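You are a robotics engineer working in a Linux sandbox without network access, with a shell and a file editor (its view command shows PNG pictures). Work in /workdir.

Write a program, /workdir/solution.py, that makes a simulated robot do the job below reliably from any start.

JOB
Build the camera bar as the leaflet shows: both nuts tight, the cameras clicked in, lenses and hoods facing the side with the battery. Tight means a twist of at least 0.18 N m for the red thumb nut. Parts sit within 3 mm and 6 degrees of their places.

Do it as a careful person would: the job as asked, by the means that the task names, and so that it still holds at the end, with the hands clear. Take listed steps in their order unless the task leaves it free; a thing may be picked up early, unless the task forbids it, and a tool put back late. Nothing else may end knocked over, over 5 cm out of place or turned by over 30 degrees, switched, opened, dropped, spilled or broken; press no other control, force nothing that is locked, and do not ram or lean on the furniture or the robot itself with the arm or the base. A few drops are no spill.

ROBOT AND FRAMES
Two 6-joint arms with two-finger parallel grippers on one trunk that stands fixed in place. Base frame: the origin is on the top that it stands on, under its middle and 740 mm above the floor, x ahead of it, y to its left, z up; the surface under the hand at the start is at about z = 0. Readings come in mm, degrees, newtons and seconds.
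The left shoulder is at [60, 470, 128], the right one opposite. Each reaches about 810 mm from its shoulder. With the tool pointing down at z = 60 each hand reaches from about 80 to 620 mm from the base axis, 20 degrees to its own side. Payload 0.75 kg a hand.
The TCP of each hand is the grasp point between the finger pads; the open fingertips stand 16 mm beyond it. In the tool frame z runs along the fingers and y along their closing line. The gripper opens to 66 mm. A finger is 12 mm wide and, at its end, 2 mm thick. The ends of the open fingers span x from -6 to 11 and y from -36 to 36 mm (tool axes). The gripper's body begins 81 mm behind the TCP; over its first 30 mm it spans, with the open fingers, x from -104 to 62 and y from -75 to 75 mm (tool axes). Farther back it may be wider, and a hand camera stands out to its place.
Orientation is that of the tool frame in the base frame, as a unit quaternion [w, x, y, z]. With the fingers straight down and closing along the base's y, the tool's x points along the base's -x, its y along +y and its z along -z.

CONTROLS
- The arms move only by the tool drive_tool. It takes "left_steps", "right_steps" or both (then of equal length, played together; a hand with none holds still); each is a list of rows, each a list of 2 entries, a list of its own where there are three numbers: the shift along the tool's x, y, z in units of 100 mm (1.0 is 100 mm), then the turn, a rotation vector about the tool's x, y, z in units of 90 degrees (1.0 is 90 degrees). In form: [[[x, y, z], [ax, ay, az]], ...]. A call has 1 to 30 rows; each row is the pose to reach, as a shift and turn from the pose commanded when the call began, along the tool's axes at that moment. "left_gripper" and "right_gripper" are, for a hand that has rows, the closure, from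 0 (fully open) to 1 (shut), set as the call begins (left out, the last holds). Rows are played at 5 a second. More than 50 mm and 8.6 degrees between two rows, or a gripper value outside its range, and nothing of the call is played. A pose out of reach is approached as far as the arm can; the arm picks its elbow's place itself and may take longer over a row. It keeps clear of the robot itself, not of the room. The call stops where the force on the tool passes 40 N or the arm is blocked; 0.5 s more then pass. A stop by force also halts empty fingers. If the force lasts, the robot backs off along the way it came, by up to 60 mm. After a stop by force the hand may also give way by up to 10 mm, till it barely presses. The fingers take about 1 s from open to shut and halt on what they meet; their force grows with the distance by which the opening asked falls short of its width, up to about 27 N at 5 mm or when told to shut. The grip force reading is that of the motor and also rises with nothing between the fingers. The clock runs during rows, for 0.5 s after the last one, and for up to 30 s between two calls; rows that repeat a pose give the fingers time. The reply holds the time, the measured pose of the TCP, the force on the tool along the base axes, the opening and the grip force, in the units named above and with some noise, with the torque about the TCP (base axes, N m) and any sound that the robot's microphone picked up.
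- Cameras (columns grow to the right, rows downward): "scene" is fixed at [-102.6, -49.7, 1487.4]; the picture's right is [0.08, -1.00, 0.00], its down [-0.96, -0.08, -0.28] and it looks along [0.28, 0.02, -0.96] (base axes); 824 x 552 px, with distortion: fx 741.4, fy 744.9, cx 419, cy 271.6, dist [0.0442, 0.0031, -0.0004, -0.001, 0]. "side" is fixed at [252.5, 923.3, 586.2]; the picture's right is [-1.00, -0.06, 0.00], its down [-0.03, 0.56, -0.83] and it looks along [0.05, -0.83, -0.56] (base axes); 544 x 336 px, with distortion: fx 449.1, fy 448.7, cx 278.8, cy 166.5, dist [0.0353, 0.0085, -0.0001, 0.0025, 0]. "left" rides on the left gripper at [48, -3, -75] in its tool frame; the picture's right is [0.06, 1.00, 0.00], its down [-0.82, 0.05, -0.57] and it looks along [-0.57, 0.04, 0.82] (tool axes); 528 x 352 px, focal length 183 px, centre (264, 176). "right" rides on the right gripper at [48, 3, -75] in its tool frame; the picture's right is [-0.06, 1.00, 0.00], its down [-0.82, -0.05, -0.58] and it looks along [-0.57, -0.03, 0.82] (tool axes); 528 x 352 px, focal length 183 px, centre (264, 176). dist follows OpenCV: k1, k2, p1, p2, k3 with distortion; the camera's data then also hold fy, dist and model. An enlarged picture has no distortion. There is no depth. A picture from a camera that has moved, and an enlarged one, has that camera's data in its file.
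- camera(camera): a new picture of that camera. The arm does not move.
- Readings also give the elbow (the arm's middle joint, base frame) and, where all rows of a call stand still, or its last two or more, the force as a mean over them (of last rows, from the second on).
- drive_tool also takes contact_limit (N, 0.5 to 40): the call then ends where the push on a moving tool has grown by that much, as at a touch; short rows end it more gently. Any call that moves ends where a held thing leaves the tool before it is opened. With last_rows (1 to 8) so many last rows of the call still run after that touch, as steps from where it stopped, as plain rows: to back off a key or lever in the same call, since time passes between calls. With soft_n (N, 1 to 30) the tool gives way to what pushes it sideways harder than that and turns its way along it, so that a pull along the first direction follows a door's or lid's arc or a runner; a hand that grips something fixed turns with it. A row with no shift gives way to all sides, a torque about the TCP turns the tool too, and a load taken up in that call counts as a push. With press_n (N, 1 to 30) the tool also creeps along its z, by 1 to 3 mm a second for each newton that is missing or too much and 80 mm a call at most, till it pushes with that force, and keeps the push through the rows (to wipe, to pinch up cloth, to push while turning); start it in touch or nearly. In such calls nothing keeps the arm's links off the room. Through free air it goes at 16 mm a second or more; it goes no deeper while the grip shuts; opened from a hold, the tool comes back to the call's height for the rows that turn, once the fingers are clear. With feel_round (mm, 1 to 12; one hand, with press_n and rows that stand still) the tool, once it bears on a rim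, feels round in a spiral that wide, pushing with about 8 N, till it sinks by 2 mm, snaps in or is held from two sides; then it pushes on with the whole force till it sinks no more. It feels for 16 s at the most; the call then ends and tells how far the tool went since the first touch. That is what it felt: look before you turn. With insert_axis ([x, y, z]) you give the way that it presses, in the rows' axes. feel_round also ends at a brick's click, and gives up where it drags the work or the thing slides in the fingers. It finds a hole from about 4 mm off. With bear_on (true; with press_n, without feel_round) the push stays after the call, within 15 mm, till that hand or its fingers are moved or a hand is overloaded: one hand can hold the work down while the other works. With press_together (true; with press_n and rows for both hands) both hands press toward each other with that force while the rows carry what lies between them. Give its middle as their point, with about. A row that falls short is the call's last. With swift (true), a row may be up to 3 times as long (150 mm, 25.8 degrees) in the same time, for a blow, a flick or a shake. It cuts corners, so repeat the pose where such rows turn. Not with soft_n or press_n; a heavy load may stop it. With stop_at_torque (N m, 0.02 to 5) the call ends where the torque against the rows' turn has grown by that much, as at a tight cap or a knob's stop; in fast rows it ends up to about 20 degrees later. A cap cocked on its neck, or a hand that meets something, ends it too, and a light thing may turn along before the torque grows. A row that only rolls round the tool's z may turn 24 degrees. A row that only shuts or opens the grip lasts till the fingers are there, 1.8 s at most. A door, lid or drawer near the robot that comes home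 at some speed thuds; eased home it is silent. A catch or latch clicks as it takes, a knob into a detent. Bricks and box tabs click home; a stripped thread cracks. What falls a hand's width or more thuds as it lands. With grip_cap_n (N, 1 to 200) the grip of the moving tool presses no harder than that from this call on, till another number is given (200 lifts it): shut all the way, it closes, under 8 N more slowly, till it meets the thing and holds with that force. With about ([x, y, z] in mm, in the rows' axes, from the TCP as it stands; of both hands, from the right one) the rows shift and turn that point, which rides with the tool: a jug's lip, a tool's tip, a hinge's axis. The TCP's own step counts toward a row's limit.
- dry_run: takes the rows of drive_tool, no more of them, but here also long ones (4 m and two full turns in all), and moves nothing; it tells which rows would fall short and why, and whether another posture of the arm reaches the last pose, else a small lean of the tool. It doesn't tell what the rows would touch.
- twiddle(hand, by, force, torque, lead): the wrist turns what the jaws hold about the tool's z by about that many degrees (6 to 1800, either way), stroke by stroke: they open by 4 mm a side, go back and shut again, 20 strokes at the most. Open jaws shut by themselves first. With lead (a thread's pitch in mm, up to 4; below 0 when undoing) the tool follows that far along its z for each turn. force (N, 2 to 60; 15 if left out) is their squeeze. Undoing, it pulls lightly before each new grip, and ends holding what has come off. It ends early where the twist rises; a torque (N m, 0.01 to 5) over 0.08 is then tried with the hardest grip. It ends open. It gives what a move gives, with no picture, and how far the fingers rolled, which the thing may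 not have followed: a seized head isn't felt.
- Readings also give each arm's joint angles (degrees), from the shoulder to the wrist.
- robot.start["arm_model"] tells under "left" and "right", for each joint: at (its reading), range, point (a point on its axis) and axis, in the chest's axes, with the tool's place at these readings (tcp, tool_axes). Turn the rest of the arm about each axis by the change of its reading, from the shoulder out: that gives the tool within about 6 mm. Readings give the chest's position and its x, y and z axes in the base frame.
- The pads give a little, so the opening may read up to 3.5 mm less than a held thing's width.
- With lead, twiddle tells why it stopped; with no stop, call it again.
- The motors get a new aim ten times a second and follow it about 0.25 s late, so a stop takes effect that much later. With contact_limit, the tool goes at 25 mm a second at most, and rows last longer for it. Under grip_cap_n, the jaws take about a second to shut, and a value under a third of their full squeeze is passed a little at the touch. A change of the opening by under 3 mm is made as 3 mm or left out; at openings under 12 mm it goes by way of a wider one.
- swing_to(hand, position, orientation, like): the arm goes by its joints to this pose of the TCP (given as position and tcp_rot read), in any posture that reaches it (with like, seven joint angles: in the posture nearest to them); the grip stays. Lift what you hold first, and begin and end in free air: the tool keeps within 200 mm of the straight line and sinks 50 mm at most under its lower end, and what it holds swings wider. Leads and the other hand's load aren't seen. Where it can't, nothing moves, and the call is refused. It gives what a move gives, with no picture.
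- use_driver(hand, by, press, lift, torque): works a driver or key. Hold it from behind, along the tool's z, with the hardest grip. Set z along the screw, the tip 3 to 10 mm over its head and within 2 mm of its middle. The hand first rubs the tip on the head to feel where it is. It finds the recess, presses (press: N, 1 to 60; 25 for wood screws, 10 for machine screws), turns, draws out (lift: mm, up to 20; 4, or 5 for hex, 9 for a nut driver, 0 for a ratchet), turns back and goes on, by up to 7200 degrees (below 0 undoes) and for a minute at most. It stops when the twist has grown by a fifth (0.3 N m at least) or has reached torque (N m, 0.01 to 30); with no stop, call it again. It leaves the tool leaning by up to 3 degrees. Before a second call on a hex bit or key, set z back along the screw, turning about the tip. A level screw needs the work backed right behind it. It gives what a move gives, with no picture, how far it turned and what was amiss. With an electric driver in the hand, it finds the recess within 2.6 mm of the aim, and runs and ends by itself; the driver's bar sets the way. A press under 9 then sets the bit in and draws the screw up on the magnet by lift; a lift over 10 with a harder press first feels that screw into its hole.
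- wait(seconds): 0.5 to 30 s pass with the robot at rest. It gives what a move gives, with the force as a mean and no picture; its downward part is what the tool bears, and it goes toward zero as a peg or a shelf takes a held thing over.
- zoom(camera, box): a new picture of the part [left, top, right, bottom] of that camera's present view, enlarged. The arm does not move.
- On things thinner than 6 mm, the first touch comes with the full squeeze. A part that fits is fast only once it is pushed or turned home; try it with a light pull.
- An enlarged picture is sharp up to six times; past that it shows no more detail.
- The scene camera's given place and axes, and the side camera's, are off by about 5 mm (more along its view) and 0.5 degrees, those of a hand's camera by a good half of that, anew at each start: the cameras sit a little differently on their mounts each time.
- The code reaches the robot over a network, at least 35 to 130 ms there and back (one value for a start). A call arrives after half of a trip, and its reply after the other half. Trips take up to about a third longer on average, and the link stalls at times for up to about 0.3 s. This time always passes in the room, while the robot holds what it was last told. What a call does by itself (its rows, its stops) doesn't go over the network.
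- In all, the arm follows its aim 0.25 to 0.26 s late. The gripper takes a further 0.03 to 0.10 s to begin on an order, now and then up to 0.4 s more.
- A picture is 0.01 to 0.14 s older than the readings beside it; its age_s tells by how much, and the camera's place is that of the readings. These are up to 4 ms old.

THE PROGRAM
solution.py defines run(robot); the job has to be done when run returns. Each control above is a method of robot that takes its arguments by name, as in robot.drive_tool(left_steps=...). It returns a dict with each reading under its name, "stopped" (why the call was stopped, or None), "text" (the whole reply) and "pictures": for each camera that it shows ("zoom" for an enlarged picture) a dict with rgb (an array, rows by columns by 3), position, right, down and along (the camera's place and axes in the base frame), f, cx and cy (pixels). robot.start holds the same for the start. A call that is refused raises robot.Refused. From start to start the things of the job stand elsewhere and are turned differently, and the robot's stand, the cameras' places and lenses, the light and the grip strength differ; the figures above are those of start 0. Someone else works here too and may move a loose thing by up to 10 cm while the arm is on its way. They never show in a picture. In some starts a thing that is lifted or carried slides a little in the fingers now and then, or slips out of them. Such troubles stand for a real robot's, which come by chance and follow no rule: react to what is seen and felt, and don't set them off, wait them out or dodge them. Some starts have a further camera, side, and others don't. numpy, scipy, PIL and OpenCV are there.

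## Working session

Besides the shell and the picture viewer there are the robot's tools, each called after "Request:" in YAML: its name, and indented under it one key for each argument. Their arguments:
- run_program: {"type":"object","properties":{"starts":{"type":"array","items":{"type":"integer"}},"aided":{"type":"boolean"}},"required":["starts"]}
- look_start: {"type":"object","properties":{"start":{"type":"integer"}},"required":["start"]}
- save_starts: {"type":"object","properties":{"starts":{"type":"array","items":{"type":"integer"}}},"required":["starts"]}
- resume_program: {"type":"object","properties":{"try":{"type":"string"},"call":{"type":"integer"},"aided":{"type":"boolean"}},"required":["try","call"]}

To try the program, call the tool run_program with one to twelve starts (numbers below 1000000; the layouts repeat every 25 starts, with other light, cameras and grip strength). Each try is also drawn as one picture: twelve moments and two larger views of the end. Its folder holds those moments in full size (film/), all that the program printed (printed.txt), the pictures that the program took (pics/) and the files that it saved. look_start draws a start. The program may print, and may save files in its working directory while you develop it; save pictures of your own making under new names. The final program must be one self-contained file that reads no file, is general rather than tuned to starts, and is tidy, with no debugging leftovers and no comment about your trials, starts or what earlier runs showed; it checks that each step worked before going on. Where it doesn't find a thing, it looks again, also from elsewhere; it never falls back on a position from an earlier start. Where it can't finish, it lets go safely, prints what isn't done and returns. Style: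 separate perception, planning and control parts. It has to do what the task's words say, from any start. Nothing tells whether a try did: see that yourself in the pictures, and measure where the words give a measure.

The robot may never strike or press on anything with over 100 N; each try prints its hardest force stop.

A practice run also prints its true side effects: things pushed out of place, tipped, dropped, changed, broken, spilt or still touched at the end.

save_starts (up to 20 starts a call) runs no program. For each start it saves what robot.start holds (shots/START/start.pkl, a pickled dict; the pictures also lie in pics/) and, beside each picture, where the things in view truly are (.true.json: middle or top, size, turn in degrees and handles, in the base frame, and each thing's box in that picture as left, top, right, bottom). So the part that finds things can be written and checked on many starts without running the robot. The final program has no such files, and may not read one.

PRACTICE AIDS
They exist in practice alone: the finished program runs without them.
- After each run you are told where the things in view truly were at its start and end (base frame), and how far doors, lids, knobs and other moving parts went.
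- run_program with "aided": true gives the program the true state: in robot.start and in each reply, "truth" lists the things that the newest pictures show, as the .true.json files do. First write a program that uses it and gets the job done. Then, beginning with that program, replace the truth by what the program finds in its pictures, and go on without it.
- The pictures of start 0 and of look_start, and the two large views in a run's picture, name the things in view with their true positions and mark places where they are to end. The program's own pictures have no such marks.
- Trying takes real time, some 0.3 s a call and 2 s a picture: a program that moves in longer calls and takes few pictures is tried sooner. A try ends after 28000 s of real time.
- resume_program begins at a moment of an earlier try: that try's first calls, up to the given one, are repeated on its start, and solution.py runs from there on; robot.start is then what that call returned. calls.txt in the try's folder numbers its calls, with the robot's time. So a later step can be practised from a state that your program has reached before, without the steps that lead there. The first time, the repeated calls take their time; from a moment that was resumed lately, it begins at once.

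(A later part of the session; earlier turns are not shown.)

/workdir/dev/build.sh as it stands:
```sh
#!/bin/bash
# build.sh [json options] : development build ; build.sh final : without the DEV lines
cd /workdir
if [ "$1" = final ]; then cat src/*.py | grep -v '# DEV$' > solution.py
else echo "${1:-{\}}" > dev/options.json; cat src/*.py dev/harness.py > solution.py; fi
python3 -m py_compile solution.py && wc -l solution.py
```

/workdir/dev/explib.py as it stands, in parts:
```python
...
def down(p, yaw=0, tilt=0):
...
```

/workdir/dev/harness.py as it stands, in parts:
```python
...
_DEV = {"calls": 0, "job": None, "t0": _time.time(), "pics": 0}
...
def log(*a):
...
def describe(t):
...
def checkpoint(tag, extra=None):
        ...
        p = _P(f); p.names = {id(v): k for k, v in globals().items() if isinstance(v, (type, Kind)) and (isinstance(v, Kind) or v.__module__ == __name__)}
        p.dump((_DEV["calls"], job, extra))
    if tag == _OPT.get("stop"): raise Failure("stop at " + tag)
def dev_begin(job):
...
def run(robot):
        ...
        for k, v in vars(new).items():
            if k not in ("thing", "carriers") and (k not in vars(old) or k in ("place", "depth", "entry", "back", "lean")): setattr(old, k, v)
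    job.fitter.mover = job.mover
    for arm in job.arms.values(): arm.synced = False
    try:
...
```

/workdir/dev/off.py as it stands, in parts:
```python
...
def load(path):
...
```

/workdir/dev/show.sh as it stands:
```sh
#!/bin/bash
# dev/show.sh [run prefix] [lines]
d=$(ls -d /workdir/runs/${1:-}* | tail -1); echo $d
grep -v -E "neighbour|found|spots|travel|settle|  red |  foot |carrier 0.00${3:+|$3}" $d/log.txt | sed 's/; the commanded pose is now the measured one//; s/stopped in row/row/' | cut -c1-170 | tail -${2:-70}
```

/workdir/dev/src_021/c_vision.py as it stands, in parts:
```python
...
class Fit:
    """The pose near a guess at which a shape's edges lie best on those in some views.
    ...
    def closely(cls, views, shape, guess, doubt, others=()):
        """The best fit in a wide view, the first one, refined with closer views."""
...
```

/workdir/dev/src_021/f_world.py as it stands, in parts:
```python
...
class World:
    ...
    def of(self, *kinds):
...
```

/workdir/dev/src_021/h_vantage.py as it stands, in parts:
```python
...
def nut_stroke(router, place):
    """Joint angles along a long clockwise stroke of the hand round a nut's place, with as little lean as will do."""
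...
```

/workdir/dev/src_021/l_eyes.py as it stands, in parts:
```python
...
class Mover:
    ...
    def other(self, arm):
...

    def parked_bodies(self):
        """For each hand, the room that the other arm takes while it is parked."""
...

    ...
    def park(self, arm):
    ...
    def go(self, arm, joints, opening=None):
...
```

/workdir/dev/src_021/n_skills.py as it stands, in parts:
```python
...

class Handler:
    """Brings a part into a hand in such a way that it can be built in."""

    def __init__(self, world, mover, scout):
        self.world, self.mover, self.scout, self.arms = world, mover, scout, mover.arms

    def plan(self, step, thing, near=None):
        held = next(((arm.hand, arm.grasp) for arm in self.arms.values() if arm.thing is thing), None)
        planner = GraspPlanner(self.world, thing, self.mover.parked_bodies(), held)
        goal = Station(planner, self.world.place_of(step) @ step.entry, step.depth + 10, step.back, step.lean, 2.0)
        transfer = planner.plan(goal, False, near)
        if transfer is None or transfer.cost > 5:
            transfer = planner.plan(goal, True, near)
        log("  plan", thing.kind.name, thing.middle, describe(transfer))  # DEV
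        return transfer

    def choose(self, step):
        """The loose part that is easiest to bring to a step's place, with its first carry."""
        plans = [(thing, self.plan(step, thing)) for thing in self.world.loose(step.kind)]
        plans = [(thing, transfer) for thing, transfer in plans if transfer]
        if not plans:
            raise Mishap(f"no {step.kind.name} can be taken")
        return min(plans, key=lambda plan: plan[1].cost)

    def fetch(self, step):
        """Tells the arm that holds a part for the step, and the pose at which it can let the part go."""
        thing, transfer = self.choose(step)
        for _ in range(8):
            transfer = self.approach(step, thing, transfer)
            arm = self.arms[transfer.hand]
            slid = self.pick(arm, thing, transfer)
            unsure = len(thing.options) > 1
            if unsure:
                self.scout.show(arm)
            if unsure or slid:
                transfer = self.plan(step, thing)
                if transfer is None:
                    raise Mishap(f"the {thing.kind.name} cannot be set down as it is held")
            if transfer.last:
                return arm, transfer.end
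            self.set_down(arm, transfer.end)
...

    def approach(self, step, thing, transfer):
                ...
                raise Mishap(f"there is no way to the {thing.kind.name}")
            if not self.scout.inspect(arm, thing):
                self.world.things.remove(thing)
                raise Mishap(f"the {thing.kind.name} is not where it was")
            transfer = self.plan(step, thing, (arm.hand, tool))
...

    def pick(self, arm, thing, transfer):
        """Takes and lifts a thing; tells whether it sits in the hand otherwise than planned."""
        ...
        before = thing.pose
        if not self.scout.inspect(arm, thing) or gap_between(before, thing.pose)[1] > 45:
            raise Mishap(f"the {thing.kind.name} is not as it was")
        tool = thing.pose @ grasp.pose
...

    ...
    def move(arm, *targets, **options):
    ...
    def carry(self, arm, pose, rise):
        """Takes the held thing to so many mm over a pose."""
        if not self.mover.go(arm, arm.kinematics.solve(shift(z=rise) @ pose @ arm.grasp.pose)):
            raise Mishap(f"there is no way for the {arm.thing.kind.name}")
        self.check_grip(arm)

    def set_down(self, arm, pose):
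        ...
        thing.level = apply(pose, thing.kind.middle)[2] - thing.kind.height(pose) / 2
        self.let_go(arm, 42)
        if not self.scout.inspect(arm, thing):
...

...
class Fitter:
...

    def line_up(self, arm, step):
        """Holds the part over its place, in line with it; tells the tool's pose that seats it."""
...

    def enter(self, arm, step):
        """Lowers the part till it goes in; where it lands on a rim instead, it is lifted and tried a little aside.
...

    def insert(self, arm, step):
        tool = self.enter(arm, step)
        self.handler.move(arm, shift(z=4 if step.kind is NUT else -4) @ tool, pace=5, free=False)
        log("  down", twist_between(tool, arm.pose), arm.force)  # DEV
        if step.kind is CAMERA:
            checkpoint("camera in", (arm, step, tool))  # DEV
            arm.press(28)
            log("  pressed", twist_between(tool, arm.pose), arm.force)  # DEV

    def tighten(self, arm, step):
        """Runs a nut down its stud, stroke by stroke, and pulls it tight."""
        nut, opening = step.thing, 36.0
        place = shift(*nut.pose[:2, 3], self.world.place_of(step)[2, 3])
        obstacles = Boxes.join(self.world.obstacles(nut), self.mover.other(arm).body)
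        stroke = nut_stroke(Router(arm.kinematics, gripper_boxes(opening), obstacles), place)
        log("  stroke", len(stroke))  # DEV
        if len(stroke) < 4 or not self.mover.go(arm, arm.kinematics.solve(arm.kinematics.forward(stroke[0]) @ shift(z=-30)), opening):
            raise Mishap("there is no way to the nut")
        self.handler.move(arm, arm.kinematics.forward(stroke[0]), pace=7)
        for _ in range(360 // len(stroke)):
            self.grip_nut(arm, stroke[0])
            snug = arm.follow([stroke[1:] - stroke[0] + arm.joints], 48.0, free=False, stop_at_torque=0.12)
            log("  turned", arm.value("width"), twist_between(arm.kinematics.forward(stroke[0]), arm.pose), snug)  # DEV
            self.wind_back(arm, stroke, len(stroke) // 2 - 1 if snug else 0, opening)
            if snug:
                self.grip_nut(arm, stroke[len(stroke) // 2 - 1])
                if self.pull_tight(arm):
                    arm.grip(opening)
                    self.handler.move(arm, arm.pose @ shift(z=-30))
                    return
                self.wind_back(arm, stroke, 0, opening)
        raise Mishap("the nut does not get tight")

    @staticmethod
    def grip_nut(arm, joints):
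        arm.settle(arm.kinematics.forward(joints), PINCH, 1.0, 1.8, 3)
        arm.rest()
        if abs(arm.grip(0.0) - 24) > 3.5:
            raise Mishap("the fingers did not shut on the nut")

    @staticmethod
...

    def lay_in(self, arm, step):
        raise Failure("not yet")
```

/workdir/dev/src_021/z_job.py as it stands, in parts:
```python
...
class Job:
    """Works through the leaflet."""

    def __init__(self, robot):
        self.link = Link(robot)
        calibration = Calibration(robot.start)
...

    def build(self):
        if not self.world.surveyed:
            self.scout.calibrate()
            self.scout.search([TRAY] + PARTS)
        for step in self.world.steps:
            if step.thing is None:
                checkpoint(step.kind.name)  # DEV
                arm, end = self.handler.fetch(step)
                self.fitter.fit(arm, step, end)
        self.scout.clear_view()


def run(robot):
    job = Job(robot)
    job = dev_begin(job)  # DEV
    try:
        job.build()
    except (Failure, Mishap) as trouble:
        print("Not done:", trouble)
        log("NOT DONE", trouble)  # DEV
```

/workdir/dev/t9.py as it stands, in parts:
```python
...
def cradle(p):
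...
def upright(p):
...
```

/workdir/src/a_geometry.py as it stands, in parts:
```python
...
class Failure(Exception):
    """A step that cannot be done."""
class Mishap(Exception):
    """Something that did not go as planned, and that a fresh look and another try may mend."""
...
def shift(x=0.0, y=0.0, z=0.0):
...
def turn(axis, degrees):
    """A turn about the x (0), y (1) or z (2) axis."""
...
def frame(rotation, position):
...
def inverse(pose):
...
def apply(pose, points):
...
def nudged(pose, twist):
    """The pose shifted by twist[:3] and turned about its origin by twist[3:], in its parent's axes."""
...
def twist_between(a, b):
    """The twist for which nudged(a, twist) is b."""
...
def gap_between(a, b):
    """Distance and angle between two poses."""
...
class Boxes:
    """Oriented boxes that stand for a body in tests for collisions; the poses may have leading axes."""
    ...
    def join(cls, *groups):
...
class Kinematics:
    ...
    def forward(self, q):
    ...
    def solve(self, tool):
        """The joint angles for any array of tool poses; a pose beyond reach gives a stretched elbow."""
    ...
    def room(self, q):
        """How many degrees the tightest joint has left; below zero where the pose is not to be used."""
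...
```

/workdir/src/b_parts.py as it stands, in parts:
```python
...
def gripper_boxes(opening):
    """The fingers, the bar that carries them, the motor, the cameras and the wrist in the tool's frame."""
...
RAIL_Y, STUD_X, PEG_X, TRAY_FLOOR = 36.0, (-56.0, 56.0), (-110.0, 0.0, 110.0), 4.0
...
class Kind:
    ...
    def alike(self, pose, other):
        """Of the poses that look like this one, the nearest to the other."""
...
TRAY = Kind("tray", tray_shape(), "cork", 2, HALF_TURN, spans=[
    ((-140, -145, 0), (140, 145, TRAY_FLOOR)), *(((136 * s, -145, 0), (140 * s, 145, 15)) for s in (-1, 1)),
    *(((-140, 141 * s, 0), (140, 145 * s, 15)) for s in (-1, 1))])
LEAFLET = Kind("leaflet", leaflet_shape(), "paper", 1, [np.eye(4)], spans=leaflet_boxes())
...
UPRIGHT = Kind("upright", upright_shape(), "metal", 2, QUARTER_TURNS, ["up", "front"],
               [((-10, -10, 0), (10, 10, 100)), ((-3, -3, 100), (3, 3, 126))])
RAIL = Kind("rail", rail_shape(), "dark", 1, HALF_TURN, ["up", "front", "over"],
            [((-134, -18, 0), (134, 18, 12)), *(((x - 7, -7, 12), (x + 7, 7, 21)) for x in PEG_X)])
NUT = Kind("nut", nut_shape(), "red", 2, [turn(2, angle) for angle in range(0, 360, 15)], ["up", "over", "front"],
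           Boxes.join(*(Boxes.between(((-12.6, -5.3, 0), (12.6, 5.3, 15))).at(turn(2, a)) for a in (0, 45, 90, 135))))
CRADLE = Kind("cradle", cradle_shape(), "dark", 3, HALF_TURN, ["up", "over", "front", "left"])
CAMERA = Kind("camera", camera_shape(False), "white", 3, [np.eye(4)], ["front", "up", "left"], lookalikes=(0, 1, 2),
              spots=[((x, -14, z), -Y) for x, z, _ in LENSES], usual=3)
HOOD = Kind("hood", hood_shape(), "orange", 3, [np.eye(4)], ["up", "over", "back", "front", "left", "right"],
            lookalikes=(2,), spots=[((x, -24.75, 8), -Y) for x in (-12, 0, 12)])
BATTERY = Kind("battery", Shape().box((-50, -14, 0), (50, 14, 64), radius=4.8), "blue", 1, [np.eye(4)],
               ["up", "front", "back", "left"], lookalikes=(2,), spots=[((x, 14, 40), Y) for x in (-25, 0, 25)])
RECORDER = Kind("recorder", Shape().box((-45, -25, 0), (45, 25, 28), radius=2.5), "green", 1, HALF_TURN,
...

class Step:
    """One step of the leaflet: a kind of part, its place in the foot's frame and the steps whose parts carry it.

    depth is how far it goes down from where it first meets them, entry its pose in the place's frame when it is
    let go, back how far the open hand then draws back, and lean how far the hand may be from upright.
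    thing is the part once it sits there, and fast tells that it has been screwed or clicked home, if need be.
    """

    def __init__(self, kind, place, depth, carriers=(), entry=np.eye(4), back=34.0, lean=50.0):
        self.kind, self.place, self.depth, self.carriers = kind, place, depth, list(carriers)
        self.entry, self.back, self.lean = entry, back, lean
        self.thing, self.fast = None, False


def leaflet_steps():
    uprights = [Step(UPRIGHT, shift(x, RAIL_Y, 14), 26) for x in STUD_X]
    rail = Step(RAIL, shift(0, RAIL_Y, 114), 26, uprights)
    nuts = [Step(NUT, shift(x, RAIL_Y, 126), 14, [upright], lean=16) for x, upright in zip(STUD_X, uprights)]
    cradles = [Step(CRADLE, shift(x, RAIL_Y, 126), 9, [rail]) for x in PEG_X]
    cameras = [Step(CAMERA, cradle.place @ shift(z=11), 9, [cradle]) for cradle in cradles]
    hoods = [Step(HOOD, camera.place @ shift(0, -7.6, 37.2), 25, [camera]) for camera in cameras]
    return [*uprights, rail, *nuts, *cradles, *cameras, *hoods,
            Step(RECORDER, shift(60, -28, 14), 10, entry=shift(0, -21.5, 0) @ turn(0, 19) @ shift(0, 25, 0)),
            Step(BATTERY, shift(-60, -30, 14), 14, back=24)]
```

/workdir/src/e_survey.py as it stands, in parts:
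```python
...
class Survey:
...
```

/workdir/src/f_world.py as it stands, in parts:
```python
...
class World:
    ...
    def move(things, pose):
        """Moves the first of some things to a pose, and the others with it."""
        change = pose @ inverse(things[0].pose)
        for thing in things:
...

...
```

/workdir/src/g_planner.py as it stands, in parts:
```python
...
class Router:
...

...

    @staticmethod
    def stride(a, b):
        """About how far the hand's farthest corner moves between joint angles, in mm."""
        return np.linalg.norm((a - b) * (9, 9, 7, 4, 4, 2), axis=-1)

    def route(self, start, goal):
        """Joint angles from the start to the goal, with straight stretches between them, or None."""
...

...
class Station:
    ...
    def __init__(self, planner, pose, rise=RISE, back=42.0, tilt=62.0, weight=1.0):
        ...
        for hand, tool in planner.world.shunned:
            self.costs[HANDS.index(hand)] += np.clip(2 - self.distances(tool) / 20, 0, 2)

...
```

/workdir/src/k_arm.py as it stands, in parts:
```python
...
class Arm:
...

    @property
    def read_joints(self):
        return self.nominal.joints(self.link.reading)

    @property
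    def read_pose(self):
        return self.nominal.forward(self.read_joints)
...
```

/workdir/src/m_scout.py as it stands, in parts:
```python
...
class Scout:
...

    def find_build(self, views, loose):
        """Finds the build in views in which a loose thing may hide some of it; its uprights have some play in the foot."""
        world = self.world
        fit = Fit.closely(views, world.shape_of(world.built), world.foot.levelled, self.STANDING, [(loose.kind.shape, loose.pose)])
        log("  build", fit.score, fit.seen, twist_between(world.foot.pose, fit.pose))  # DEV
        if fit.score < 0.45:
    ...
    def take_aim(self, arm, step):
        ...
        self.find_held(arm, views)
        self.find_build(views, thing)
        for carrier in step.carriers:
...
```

```bash
cd /workdir; python3 - <<'E'
def sub(p, old, new, n=1):
    s=open(p).read(); assert s.count(old)>=1, (p, old); open(p,'w').write(s.replace(old,new) if n==0 else s.replace(old,new,n))
def between(p, a, b, new):
    s=open(p).read(); i=s.index(a); j=s.index(b,i) if b else len(s); open(p,'w').write(s[:i]+new+s[j:])
sub('src/g_planner.py','np.clip(2 - self.distances(tool) / 20, 0, 2)','np.clip(1.2 - self.distances(tool) / 30, 0, 1.2)')
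p='src/m_scout.py'
sub(p,'''    def find_build(self, views, loose):
        """Finds the build in views in which a loose thing may hide some of it; its uprights have some play in the foot."""
        world = self.world
        fit = Fit.closely(views, world.shape_of(world.built), world.foot.levelled, self.STANDING, [(loose.kind.shape, loose.pose)])
''','''    def find_build(self, views):
        """Finds the build, and then its bar and its foot apart, as the uprights have some play between them."""
        world = self.world
        others = world.shapes_near(world.foot.middle, *world.built, *world.of(TRAY, LEAFLET))
        fit = Fit.closely(views, world.shape_of(world.built), world.foot.levelled, self.STANDING, others)
''')
sub(p,'self.find_build(views, thing)','self.find_build(views)',0)
p='src/b_parts.py'
between(p,'class Step',None,'''class Step:
    """One step of the leaflet: a kind of part, its place in the foot's frame and the steps whose parts carry it.

    depth is how far it goes down from where it first meets them, proud how far it stays up till it is screwed or
    clicked home, entry its pose in the place's frame when it is let go, back how far the open hand then draws back,
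    and lean how far the hand may be from upright. thing is the part once it sits there, and fast tells that it is home.
    """

    def __init__(self, kind, place, depth, carriers=(), proud=0.0, entry=np.eye(4), back=34.0, lean=50.0):
        self.kind, self.place, self.depth, self.carriers = kind, place, depth, list(carriers)
        self.proud, self.entry, self.back, self.lean = proud, entry, back, lean
        self.thing, self.fast = None, False


def leaflet_steps():
    """The steps in their order; the recorder goes in tipped forward, as the hand would else meet the rail."""
    uprights = [Step(UPRIGHT, shift(x, RAIL_Y, 14), 26) for x in STUD_X]
    rail = Step(RAIL, shift(0, RAIL_Y, 114), 26, uprights)
    nuts = [Step(NUT, shift(x, RAIL_Y, 126), 14, [upright], proud=6, lean=16) for x, upright in zip(STUD_X, uprights)]
    cradles = [Step(CRADLE, shift(x, RAIL_Y, 126), 9, [rail]) for x in PEG_X]
    cameras = [Step(CAMERA, cradle.place @ shift(z=11), 9, [cradle], proud=2) for cradle in cradles]
    hoods = [Step(HOOD, camera.place @ shift(0, -7.6, 37.2), 25, [camera]) for camera in cameras]
    return [*uprights, rail, *nuts, *cradles, *cameras, *hoods,
            Step(RECORDER, shift(60, -28, 14), 10, entry=shift(0, -21.5, 0) @ turn(0, 19) @ shift(0, 25, 0)),
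            Step(BATTERY, shift(-60, -30, 14), 14, back=24)]
''')
p='src/n_skills.py'
between(p,'class Handler','    def pick','''class Handler:
    """Brings a part into a hand in such a way that it can be built in; intent is the hand and pose last made for."""

    def __init__(self, world, mover, scout):
        self.world, self.mover, self.scout, self.arms = world, mover, scout, mover.arms
        self.intent = None

    def plan(self, step, thing, near=None):
        held = next(((arm.hand, arm.grasp) for arm in self.arms.values() if arm.thing is thing), None)
        planner = GraspPlanner(self.world, thing, self.mover.parked_bodies(), held)
        goal = Station(planner, self.world.place_of(step) @ step.entry, step.depth + 10, step.back, step.lean, 2.0)
        transfer = planner.plan(goal, False, near)
        if transfer is None or transfer.cost > 5:
            transfer = planner.plan(goal, True, near)
        log("  plan", thing.kind.name, thing.middle, describe(transfer))  # DEV
        return transfer

    def choose(self, step):
        """The part to be built in next, with its first carry: one that is held or badly seated, or else the easiest."""
        things, place = self.world.loose(step.kind), apply(self.world.place_of(step), step.kind.middle)
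        things = ([thing for thing in things if any(arm.thing is thing for arm in self.arms.values())]
                  or [thing for thing in things if np.linalg.norm(thing.middle - place) < 35] or things)
        plans = [(thing, self.plan(step, thing)) for thing in things]
        plans = [(thing, transfer) for thing, transfer in plans if transfer]
        if not plans:
            raise Mishap(f"no {step.kind.name} can be taken")
        return min(plans, key=lambda plan: plan[1].cost)

    def fetch(self, step):
        """Tells the arm that holds a part for the step, and the pose at which it can let the part go."""
        thing, transfer = self.choose(step)
        for _ in range(8):
            slid = transfer.start is None
            if not slid:
                transfer = self.approach(step, thing, transfer)
                slid = self.pick(self.arms[transfer.hand], thing, transfer)
            arm, unsure = self.arms[transfer.hand], len(thing.options) > 1
            if unsure:
                self.scout.show(arm)
            if unsure or slid:
                transfer = self.plan(step, thing)
                if transfer is None:
                    raise Mishap(f"the {thing.kind.name} cannot be set down as it is held")
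            if transfer.last:
                return arm, transfer.end
            self.set_down(arm, transfer.end)
            transfer = self.plan(step, thing)
            if transfer is None:
                break
        raise Mishap(f"the {thing.kind.name} cannot be turned as it is needed")

    def approach(self, step, thing, transfer):
        """Takes the open hand over a thing and plans anew with what its camera shows, till the plan stands."""
        for _ in range(5):
            arm, tool = self.arms[transfer.hand], transfer.start @ transfer.grasp.pose
            self.intent = arm.hand, tool
            self.mover.park(self.mover.other(arm))
            router = self.mover.router(arm, transfer.grasp.opening)
            line = arm.kinematics.solve(np.array([tool @ shift(z=-back) for back in (42, 56, 70, 84)]))
            free = np.cumprod(np.r_[True, ((arm.kinematics.room(line) > 1) & (router.clearance(line) > 6))[1:]])
            if not self.mover.go(arm, line[free.sum() - 1], transfer.grasp.opening):
                raise Mishap(f"there is no way to the {thing.kind.name}")
            self.scout.inspect(arm, thing)
            transfer = self.plan(step, thing, self.intent)
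            if transfer is None:
                break
            if transfer.hand == arm.hand and np.less(gap_between(tool, transfer.start @ transfer.grasp.pose), (12, 12)).all():
                return transfer
        raise Mishap(f"the {thing.kind.name} cannot be taken as it lies")

''')
sub(p,'''        if not self.scout.inspect(arm, thing) or gap_between(before, thing.pose)[1] > 45:
''','''        self.scout.inspect(arm, thing)
        if gap_between(before, thing.pose)[1] > 45:
''')
between(p,'    @staticmethod\n    def check_grip','    @staticmethod\n    def move','''    @staticmethod
    def check_grip(arm):
        if not arm.holds:
            raise Mishap(f"the {arm.thing.kind.name} has slipped out of the hand")

''')
sub(p,'''        if not self.mover.go(arm, arm.kinematics.solve(shift(z=rise) @ pose @ arm.grasp.pose)):
''','''        self.intent = arm.hand, pose @ arm.grasp.pose
        if not self.mover.go(arm, arm.kinematics.solve(shift(z=rise) @ pose @ arm.grasp.pose)):
''')
between(p,'        self.let_go(arm, 42)','    def line_up','''        self.let_go(arm)
        self.draw_back(arm, 42)
        self.scout.inspect(arm, thing)

    @staticmethod
    def let_go(arm):
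        arm.thing.pose = arm.pose @ inverse(arm.grasp.pose)
        opening, arm.thing, arm.grasp = arm.grasp.opening, None, None
        arm.grip(opening)

    def draw_back(self, arm, distance):
        self.move(arm, arm.pose @ shift(z=-distance))
        arm.sync()

    def back_off(self, arm):
        """After a mishap, takes a hand clear of what it has met; it keeps what it still holds."""
        if arm.thing:
            arm.grip(0.0)
            if arm.holds:
                arm.thing.pose = arm.pose @ inverse(arm.grasp.pose)
            else:
                self.world.things.remove(arm.thing)
                arm.thing, arm.grasp = None, None
        elif arm.value("finger_force") > 5:
            arm.grip(arm.opening + 10)
        if arm.pose[2, 3] < 320:
            ways = [shift(z=36) @ arm.pose, arm.pose @ shift(z=-40)][::1 if arm.thing else -1]
            joints = arm.kinematics.solve(np.array(ways))
            router = self.mover.router(arm)
            good = (arm.kinematics.room(joints) > -2) & (router.clearance(joints) > min(router.clearance(arm.joints), 3.0) - 1)
            if good.any():
                arm.line(ways[good.argmax()], pace=9)
        arm.sync()


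class Fitter:
    """Puts a held part in its place, and makes it fast there."""

    TIGHT = 0.34

    def __init__(self, world, scout, handler):
        self.world, self.scout, self.handler, self.mover = world, scout, handler, handler.mover

    def fit(self, arm, step, end):
        thing, clicks = arm.thing, arm.link.clicks
        self.handler.carry(arm, end, step.depth + 10)
        checkpoint("over " + step.kind.name, (arm, step))  # DEV
        self.insert(arm, step)
        if step.kind is CAMERA and arm.link.clicks == clicks:
            arm.press(16, 24, 30)
        clicked = step.kind is CAMERA and arm.link.clicks > clicks
        self.handler.let_go(arm)
        if clicked:
            thing.pose, step.thing, step.fast = self.world.place_of(step), thing, True
        if step.kind is RECORDER:
            self.handler.move(arm, shift(*-7 * self.world.foot.pose[:3, 1]) @ arm.pose, arm.pose, pace=4, free=False)
        self.handler.draw_back(arm, step.back)
        if not clicked:
            self.check_seat(arm, step, thing)

    def check_seat(self, arm, step, thing):
        """Takes a part that has been let go for built in, if it sits as it should."""
        off = self.scout.find_at_place(arm, step, thing)
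        aside = 2.2 if step.kind is HOOD else 3.5
        if np.hypot(*off[:2]) > aside or off[2] > step.proud + 4.5 or (np.abs(off[3:]) > 5.5).any():
            raise Mishap(f"the {step.kind.name} does not sit right")
        play = np.clip(off * (1, 1, 0, 0, 0, 1), -1.5, 1.5)
        thing.pose = thing.kind.alike(self.world.place_of(step), thing.pose) @ nudged(shift(z=step.proud), play)
        step.thing, step.fast = thing, not step.proud

    def make_fast(self, step):
        if step.kind is NUT:
            self.tighten(step)
        else:
            self.click_in(step)
        step.thing.pose, step.fast = shift(z=-step.proud) @ step.thing.pose, True

''')
between(p,'    def insert','        self.handler.move(arm, arm.kinematics.forward(stroke[0]), pace=7)','''    def insert(self, arm, step):
        """Lowers the part into its place, square with the foot, and sees that it is down."""
        seat = self.enter(arm, step) @ inverse(arm.grasp.pose)
        if step.kind is HOOD:
            seat = self.world.place_of(step) @ shift(y=-1.0)
        if step.kind in (CRADLE, CAMERA, HOOD):
            seat = frame(step.kind.alike(self.world.foot.pose @ step.place, seat)[:3, :3], seat[:3, 3])
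        self.handler.move(arm, shift(z=4 if step.kind is NUT else -4) @ seat @ arm.grasp.pose, pace=5, free=False)
        for last in (False, True):
            miss = twist_between(self.scout.take_aim(arm, step) @ inverse(arm.grasp.pose), arm.thing.pose)
            log("  down", miss, arm.force)  # DEV
            if miss[2] < step.proud + 4.5:
                return
            if not last:
                arm.press(12)
        raise Mishap(f"the {step.kind.name} does not go down")

    def click_in(self, step):
        """Presses a camera home with the tips of the shut fingers."""
        camera = step.thing
        holds = [shift(z=CAMERA.size[2]) @ turn(2, yaw) @ turn(1, 180 + lean) @ shift(z=-16)
                 for lean in (0, 10, 20, 30) for yaw in range(0, 360, 30)]
        tools = camera.pose @ np.array(holds)
        for arm in self.mover.nearest_first(camera.middle):
            router = Router(arm.kinematics, gripper_boxes(0.0), self.world.obstacles(camera))
            joints = arm.kinematics.solve(np.array([shift(z=40) @ tools, shift(z=-5) @ tools]))
            good = np.flatnonzero(((arm.kinematics.room(joints) > 4) & (router.clearance(joints) > 4)).all(axis=0))
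            if len(good) and self.mover.go(arm, joints[0, good[0]], 40.0):
                self.scout.find_build(self.scout.site_views(arm, step))
                clicks, tool = arm.link.clicks, camera.pose @ holds[good[0]]
                self.handler.move(arm, shift(z=15) @ tool, opening=0.0)
                self.handler.move(arm, tool, pace=5, free=False)
                arm.press(18, 26, 30)
                self.handler.draw_back(arm, 30)
                if arm.link.clicks > clicks:
                    return
        raise Mishap("the camera does not click in")

    def plan_stroke(self, step, opening):
        """The arm that is to turn a nut, and the joint angles along its stroke."""
        place, plans = shift(*step.thing.pose[:2, 3], self.world.place_of(step)[2, 3]), []
        for arm in self.mover.nearest_first(place[:3, 3]):
            obstacles = Boxes.join(self.world.obstacles(step.thing), self.mover.parked_bodies()[arm.hand])
            plans.append((arm, nut_stroke(Router(arm.kinematics, gripper_boxes(opening), obstacles), place)))
        return max(plans, key=lambda plan: min(len(plan[1]), 24))

    def tighten(self, step):
        """Runs a nut down its stud, stroke by stroke, and pulls it tight."""
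        opening = 36.0
        arm, stroke = self.plan_stroke(step, opening)
        log("  stroke", arm.hand, len(stroke))  # DEV
        if len(stroke) < 4 or not self.mover.go(arm, arm.kinematics.solve(arm.kinematics.forward(stroke[0]) @ shift(z=-30)), opening):
            raise Mishap("there is no way to the nut")
        before = self.world.place_of(step)
        self.scout.find_build(self.scout.site_views(arm, step))
        stroke = arm.kinematics.solve(shift(*(self.world.place_of(step) - before)[:3, 3]) @ arm.kinematics.forward(stroke))
''')
between(p,'\n    def lay_in',None,'')
sub('src/k_arm.py','''    @property
    def in_hand(self):''','''    @property
    def holds(self):
        return self.value("width") > self.grasp.width - 5

    @property
    def in_hand(self):''')
sub('src/l_eyes.py','''    def parked_bodies(self):''','''    def nearest_first(self, point):
        return sorted(self.arms.values(), key=lambda arm: np.linalg.norm(arm.pose[:3, 3] - point))

    def parked_bodies(self):''')
p='src/z_job.py'
between(p,'    def build',None,'''    def build(self):
        self.persist(self.look_round)
        while self.world.next_step:
            self.persist(self.take_step)
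        self.persist(self.scout.clear_view)

    def look_round(self):
        self.scout.calibrate()
        self.scout.search([TRAY] + PARTS)

    def take_step(self):
        step = self.world.next_step
        checkpoint(step.kind.name)  # DEV
        if step.thing is None:
            arm, end = self.handler.fetch(step)
            self.fitter.fit(arm, step, end)
        if not step.fast:
            self.fitter.make_fast(step)

    def persist(self, action):
        """Tries an action till it works, with the hands drawn back and a fresh look after each mishap."""
        for attempt in range(self.TRIES):
            try:
                if attempt:
                    self.recover()
                action()
                self.world.shunned.clear()
                return
            except Mishap as mishap:
                print(f"Mishap: {mishap}.")
                log("MISHAP", mishap)  # DEV
        raise Failure("no try has worked")

    def recover(self):
        if self.handler.intent:
            self.world.shunned.append(self.handler.intent)
        for arm in self.arms.values():
            self.handler.back_off(arm)
        if self.world.surveyed:
            self.scout.search(PARTS)


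def run(robot):
    job = Job(robot)
    job = dev_begin(job)  # DEV
    try:
        job.build()
    except Failure as failure:
        print("Not done:", failure)
        log("NOT DONE", failure)  # DEV
''')
sub(p,'''    """Works through the leaflet."""
''','''    """Works through the leaflet."""

    TRIES = 7
''')
p='dev/harness.py'
sub(p,'''    job.fitter.mover = job.mover
''','''    for s in job.world.steps:
        if "fast" not in vars(s): s.fast = s.thing is not None
    for o, k, v in ((job.world, "doubted", []), (job.world, "shunned", []), (job.link, "clicks", 0), (job.handler, "intent", None)): vars(o).setdefault(k, v)
    job.look_round = lambda: None
''')
sub(p,'''        p.dump((_DEV["calls"], job, extra))''','''        keep = vars(job).pop("look_round", None); p.dump((_DEV["calls"], job, extra))
        if keep: job.look_round = keep''')
sub(p,'"entry", "back", "lean")','"entry", "back", "lean", "proud")')
E
dev/build.sh '{"resume":"/workdir/runs/022_start3/state/642.pkl"}'
```

```text
2627 solution.py
```

Request:
resume_program:
  try: "022_start3"
  call: 642

```text
start 3: the program ran to its end; ended at 1394 s after 58 calls; force stops 0; side effects: none; picture: runs/023_start3/film.png
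truly, at the start (base frame, mm): camera bar foot middle [316.0, -76.0, 20.0], turned -172.0 degrees; upright middle [390.0, 365.0, 67.0], turned -90.0 degrees; upright middle [390.0, 300.0, 67.0], turned -90.0 degrees; camera rail middle [462.0, 265.0, 15.0], turned -90.0 degrees; camera cradle middle [126.0, 46.0, 10.0], turned -82.0 degrees; sun hood middle [163.0, -299.0, 14.0], turned 107.0 degrees; camera cradle middle [435.0, -457.0, 14.0], turned -168.0 degrees; sun hood middle [365.0, -345.0, 18.0], turned -90.0 degrees; camera cradle middle [73.0, -250.0, 10.0], turned -146.0 degrees; sun hood middle [271.0, -358.0, 18.0], turned 166.0 degrees; bar battery middle [287.0, 370.0, 36.0], turned -106.0 degrees; green recorder middle [256.0, 204.0, 18.0], turned -92.0 degrees; red thumb nut middle [355.0, 213.0, 12.0], turned -161.0 degrees; red thumb nut middle [214.0, 452.0, 8.0], turned -39.0 degrees; bar camera middle [560.0, -419.0, 14.0], turned -134.0 degrees; bar camera middle [454.0, -309.0, 18.0], turned -21.0 degrees
truly, at the end (base frame, mm): camera bar foot middle [316.0, -76.0, 20.0], turned -172.0 degrees; upright middle [266.0, -120.0, 77.0], turned -174.0 degrees; upright middle [377.0, -104.0, 77.0], turned 97.0 degrees; camera rail middle [322.0, -112.0, 124.0], turned 9.0 degrees; camera cradle middle [431.0, -95.0, 136.0], turned 11.0 degrees; sun hood middle [163.0, -299.0, 14.0], turned 107.0 degrees; camera cradle middle [214.0, -129.0, 136.0], turned 8.0 degrees; sun hood middle [365.0, -345.0, 18.0], turned -90.0 degrees; camera cradle middle [322.0, -112.0, 136.0], turned 11.0 degrees; sun hood middle [271.0, -358.0, 18.0], turned 166.0 degrees; bar battery middle [287.0, 370.0, 36.0], turned -106.0 degrees; green recorder middle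 [256.0, 204.0, 18.0], turned -92.0 degrees; red thumb nut middle [377.0, -104.0, 133.0], turned 84.0 degrees; red thumb nut middle [266.0, -120.0, 133.0], turned 7.0 degrees; bar camera middle [431.0, -95.0, 168.0], turned -169.0 degrees; bar camera middle [322.0, -112.0, 168.0], turned -169.0 degrees
Mishap: the camera does not click in.
Mishap: the camera does not click in.
Mishap: the camera does not click in.
Mishap: the camera does not click in.
Mishap: the camera does not click in.
Mishap: the camera does not click in.
Mishap: the camera does not click in.
Not done: no try has worked
```

```bash
cd /workdir; dev/show.sh 023 400 | cut -c1-170 | head -70
```

```text
/workdir/runs/023_start3
 642 == checkpoint upright sim 1370 s, real 210 s, cpu 1 s
 642 MISHAP the camera does not click in
 655   review build 0.80 [0.69 0.31 1.78 -0.08 -0.42 -0.19]
 655   review hood 1.06
 655   review recorder 1.01
 655   review camera 1.10
 655   review battery 0.98
 655   review hood 1.08
 655   review hood 1.11
 655 == checkpoint upright sim 1381 s, real 224 s, cpu 2 s
 655 MISHAP the camera does not click in
 664   review build 0.80 [0.27 0.02 -0.03 -0.01 -0.09 -0.04]
 664   review hood 1.06
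 664   review recorder 1.01
 664   review camera 1.10
 664   review battery 0.98
 664   review hood 1.08
 664   review hood 1.11
 664 == checkpoint upright sim 1381 s, real 231 s, cpu 3 s
 664 MISHAP the camera does not click in
 673   review build 0.80 [-0.08 0.01 0.32 0.01 -0.03 -0.03]
 673   review hood 1.06
 673   review recorder 1.01
 673   review camera 1.10
 673   review battery 0.98
 673   review hood 1.09
 673   review hood 1.11
 673 == checkpoint upright sim 1381 s, real 237 s, cpu 5 s
 673 MISHAP the camera does not click in
 682   review build 0.79 [-0.28 0.32 0.8 0.19 0.03 0.04]
 682   review hood 1.06
 682   review recorder 1.01
 682   review camera 1.10
 682   review battery 0.98
 682   review hood 1.08
 682   review hood 1.11
 682 == checkpoint upright sim 1381 s, real 244 s, cpu 6 s
 682 MISHAP the camera does not click in
 691   review build 0.76 [-2.12 0.08 0.22 0.33 0.29 0.07]
 691   review hood 1.06
 691   review recorder 1.01
 691   review camera 1.10
 691   review battery 0.98
 691   review hood 1.09
 691   review hood 1.11
 691 == checkpoint upright sim 1381 s, real 250 s, cpu 7 s
 691 MISHAP the camera does not click in
 700   review build 0.66 [-2.11 -0.2 0.11 0.75 -0.37 -0.01]
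 700   review hood 1.06
 700   review recorder 1.01
 700   review camera 1.10
 700   review battery 0.98
 700   review hood 1.08
 700   review hood 1.11
 700 == checkpoint upright sim 1381 s, real 257 s, cpu 8 s
 700 MISHAP the camera does not click in
 700 NOT DONE no try has worked
```

```bash
cd /workdir; cat > dev/t25.py <<'E'
exec(open('/workdir/dev/off.py').read())
for f in ('runs/022_start3/state/592.pkl','runs/022_start3/state/642.pkl','runs/023_start3/state/700.pkl'):
    job,_=load(f); r=job.world.foot.pose[:3,:3]; print(f, np.abs(r@r.T-np.eye(3)).max())
E
python3 dev/t25.py
python3 - <<'E'
def sub(p, old, new, n=1):
    s=open(p).read(); assert s.count(old)>=1, (p, old); open(p,'w').write(s.replace(old,new) if n==0 else s.replace(old,new,n))
sub('src/f_world.py','change = pose @ inverse(things[0].pose)','change = pose @ np.linalg.inv(things[0].pose)')
p='dev/harness.py'
sub(p,'if k not in ("thing", "carriers") and','if k not in ("thing", "carriers", "fast") and')
sub(p,'''    job.look_round = lambda: None
''','''    job.look_round = lambda: None
    for t in job.world.things: t.pose = frame(Rotation.from_matrix(t.pose[:3, :3]).as_matrix(), t.pose[:3, 3])
''')
E
dev/build.sh '{"resume":"/workdir/runs/022_start3/state/642.pkl"}'
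```

```text
runs/022_start3/state/592.pkl 2.104707703487474e-05
runs/022_start3/state/642.pkl 0.00018947905925925657
runs/023_start3/state/700.pkl 0.12922596548547993
2628 solution.py
```

Request:
resume_program:
  try: "022_start3"
  call: 642

```text
start 3: the program ran to its end; ended at 2044 s after 418 calls; force stops 0; side effects: cb hood0 is still touched; picture: runs/024_start3/film.png
truly, at the start (base frame, mm): camera bar foot middle [316.0, -76.0, 20.0], turned -172.0 degrees; upright middle [390.0, 365.0, 67.0], turned -90.0 degrees; upright middle [390.0, 300.0, 67.0], turned -90.0 degrees; camera rail middle [462.0, 265.0, 15.0], turned -90.0 degrees; camera cradle middle [126.0, 46.0, 10.0], turned -82.0 degrees; sun hood middle [163.0, -299.0, 14.0], turned 107.0 degrees; camera cradle middle [435.0, -457.0, 14.0], turned -168.0 degrees; sun hood middle [365.0, -345.0, 18.0], turned -90.0 degrees; camera cradle middle [73.0, -250.0, 10.0], turned -146.0 degrees; sun hood middle [271.0, -358.0, 18.0], turned 166.0 degrees; bar battery middle [287.0, 370.0, 36.0], turned -106.0 degrees; green recorder middle [256.0, 204.0, 18.0], turned -92.0 degrees; red thumb nut middle [355.0, 213.0, 12.0], turned -161.0 degrees; red thumb nut middle [214.0, 452.0, 8.0], turned -39.0 degrees; bar camera middle [560.0, -419.0, 14.0], turned -134.0 degrees; bar camera middle [454.0, -309.0, 18.0], turned -21.0 degrees
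truly, at the end (base frame, mm): camera bar foot middle [316.0, -76.0, 20.0], turned -172.0 degrees; upright middle [266.0, -120.0, 77.0], turned -174.0 degrees; upright middle [377.0, -104.0, 77.0], turned 97.0 degrees; camera rail middle [322.0, -112.0, 124.0], turned 9.0 degrees; camera cradle middle [431.0, -95.0, 136.0], turned 9.0 degrees; sun hood middle [213.0, -120.0, 196.0], turned 8.0 degrees; camera cradle middle [214.0, -128.0, 136.0], turned 8.0 degrees; sun hood middle [429.0, -87.0, 189.0], turned -172.0 degrees; camera cradle middle [322.0, -112.0, 136.0], turned 9.0 degrees; sun hood middle [321.0, -104.0, 189.0], turned -172.0 degrees; bar battery middle [287.0, 370.0, 36.0], turned -106.0 degrees; green recorder middle [256.0, 204.0, 18.0], turned -92.0 degrees; red thumb nut middle [377.0, -104.0, 133.0], turned 85.0 degrees; red thumb nut middle [266.0, -120.0, 133.0], turned 7.0 degrees; bar camera middle [431.0, -95.0, 168.0], turned -171.0 degrees; bar camera middle [322.0, -112.0, 168.0], turned -171.0 degrees
Mishap: the camera is not where it was.
Mishap: the hood does not go down.
Mishap: the hood does not go down.
Mishap: the hood does not go down.
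Mishap: the hood does not go down.
Mishap: the hood does not go down.
Mishap: the hood does not go down.
Mishap: the hood does not go down.
Not done: no try has worked
```

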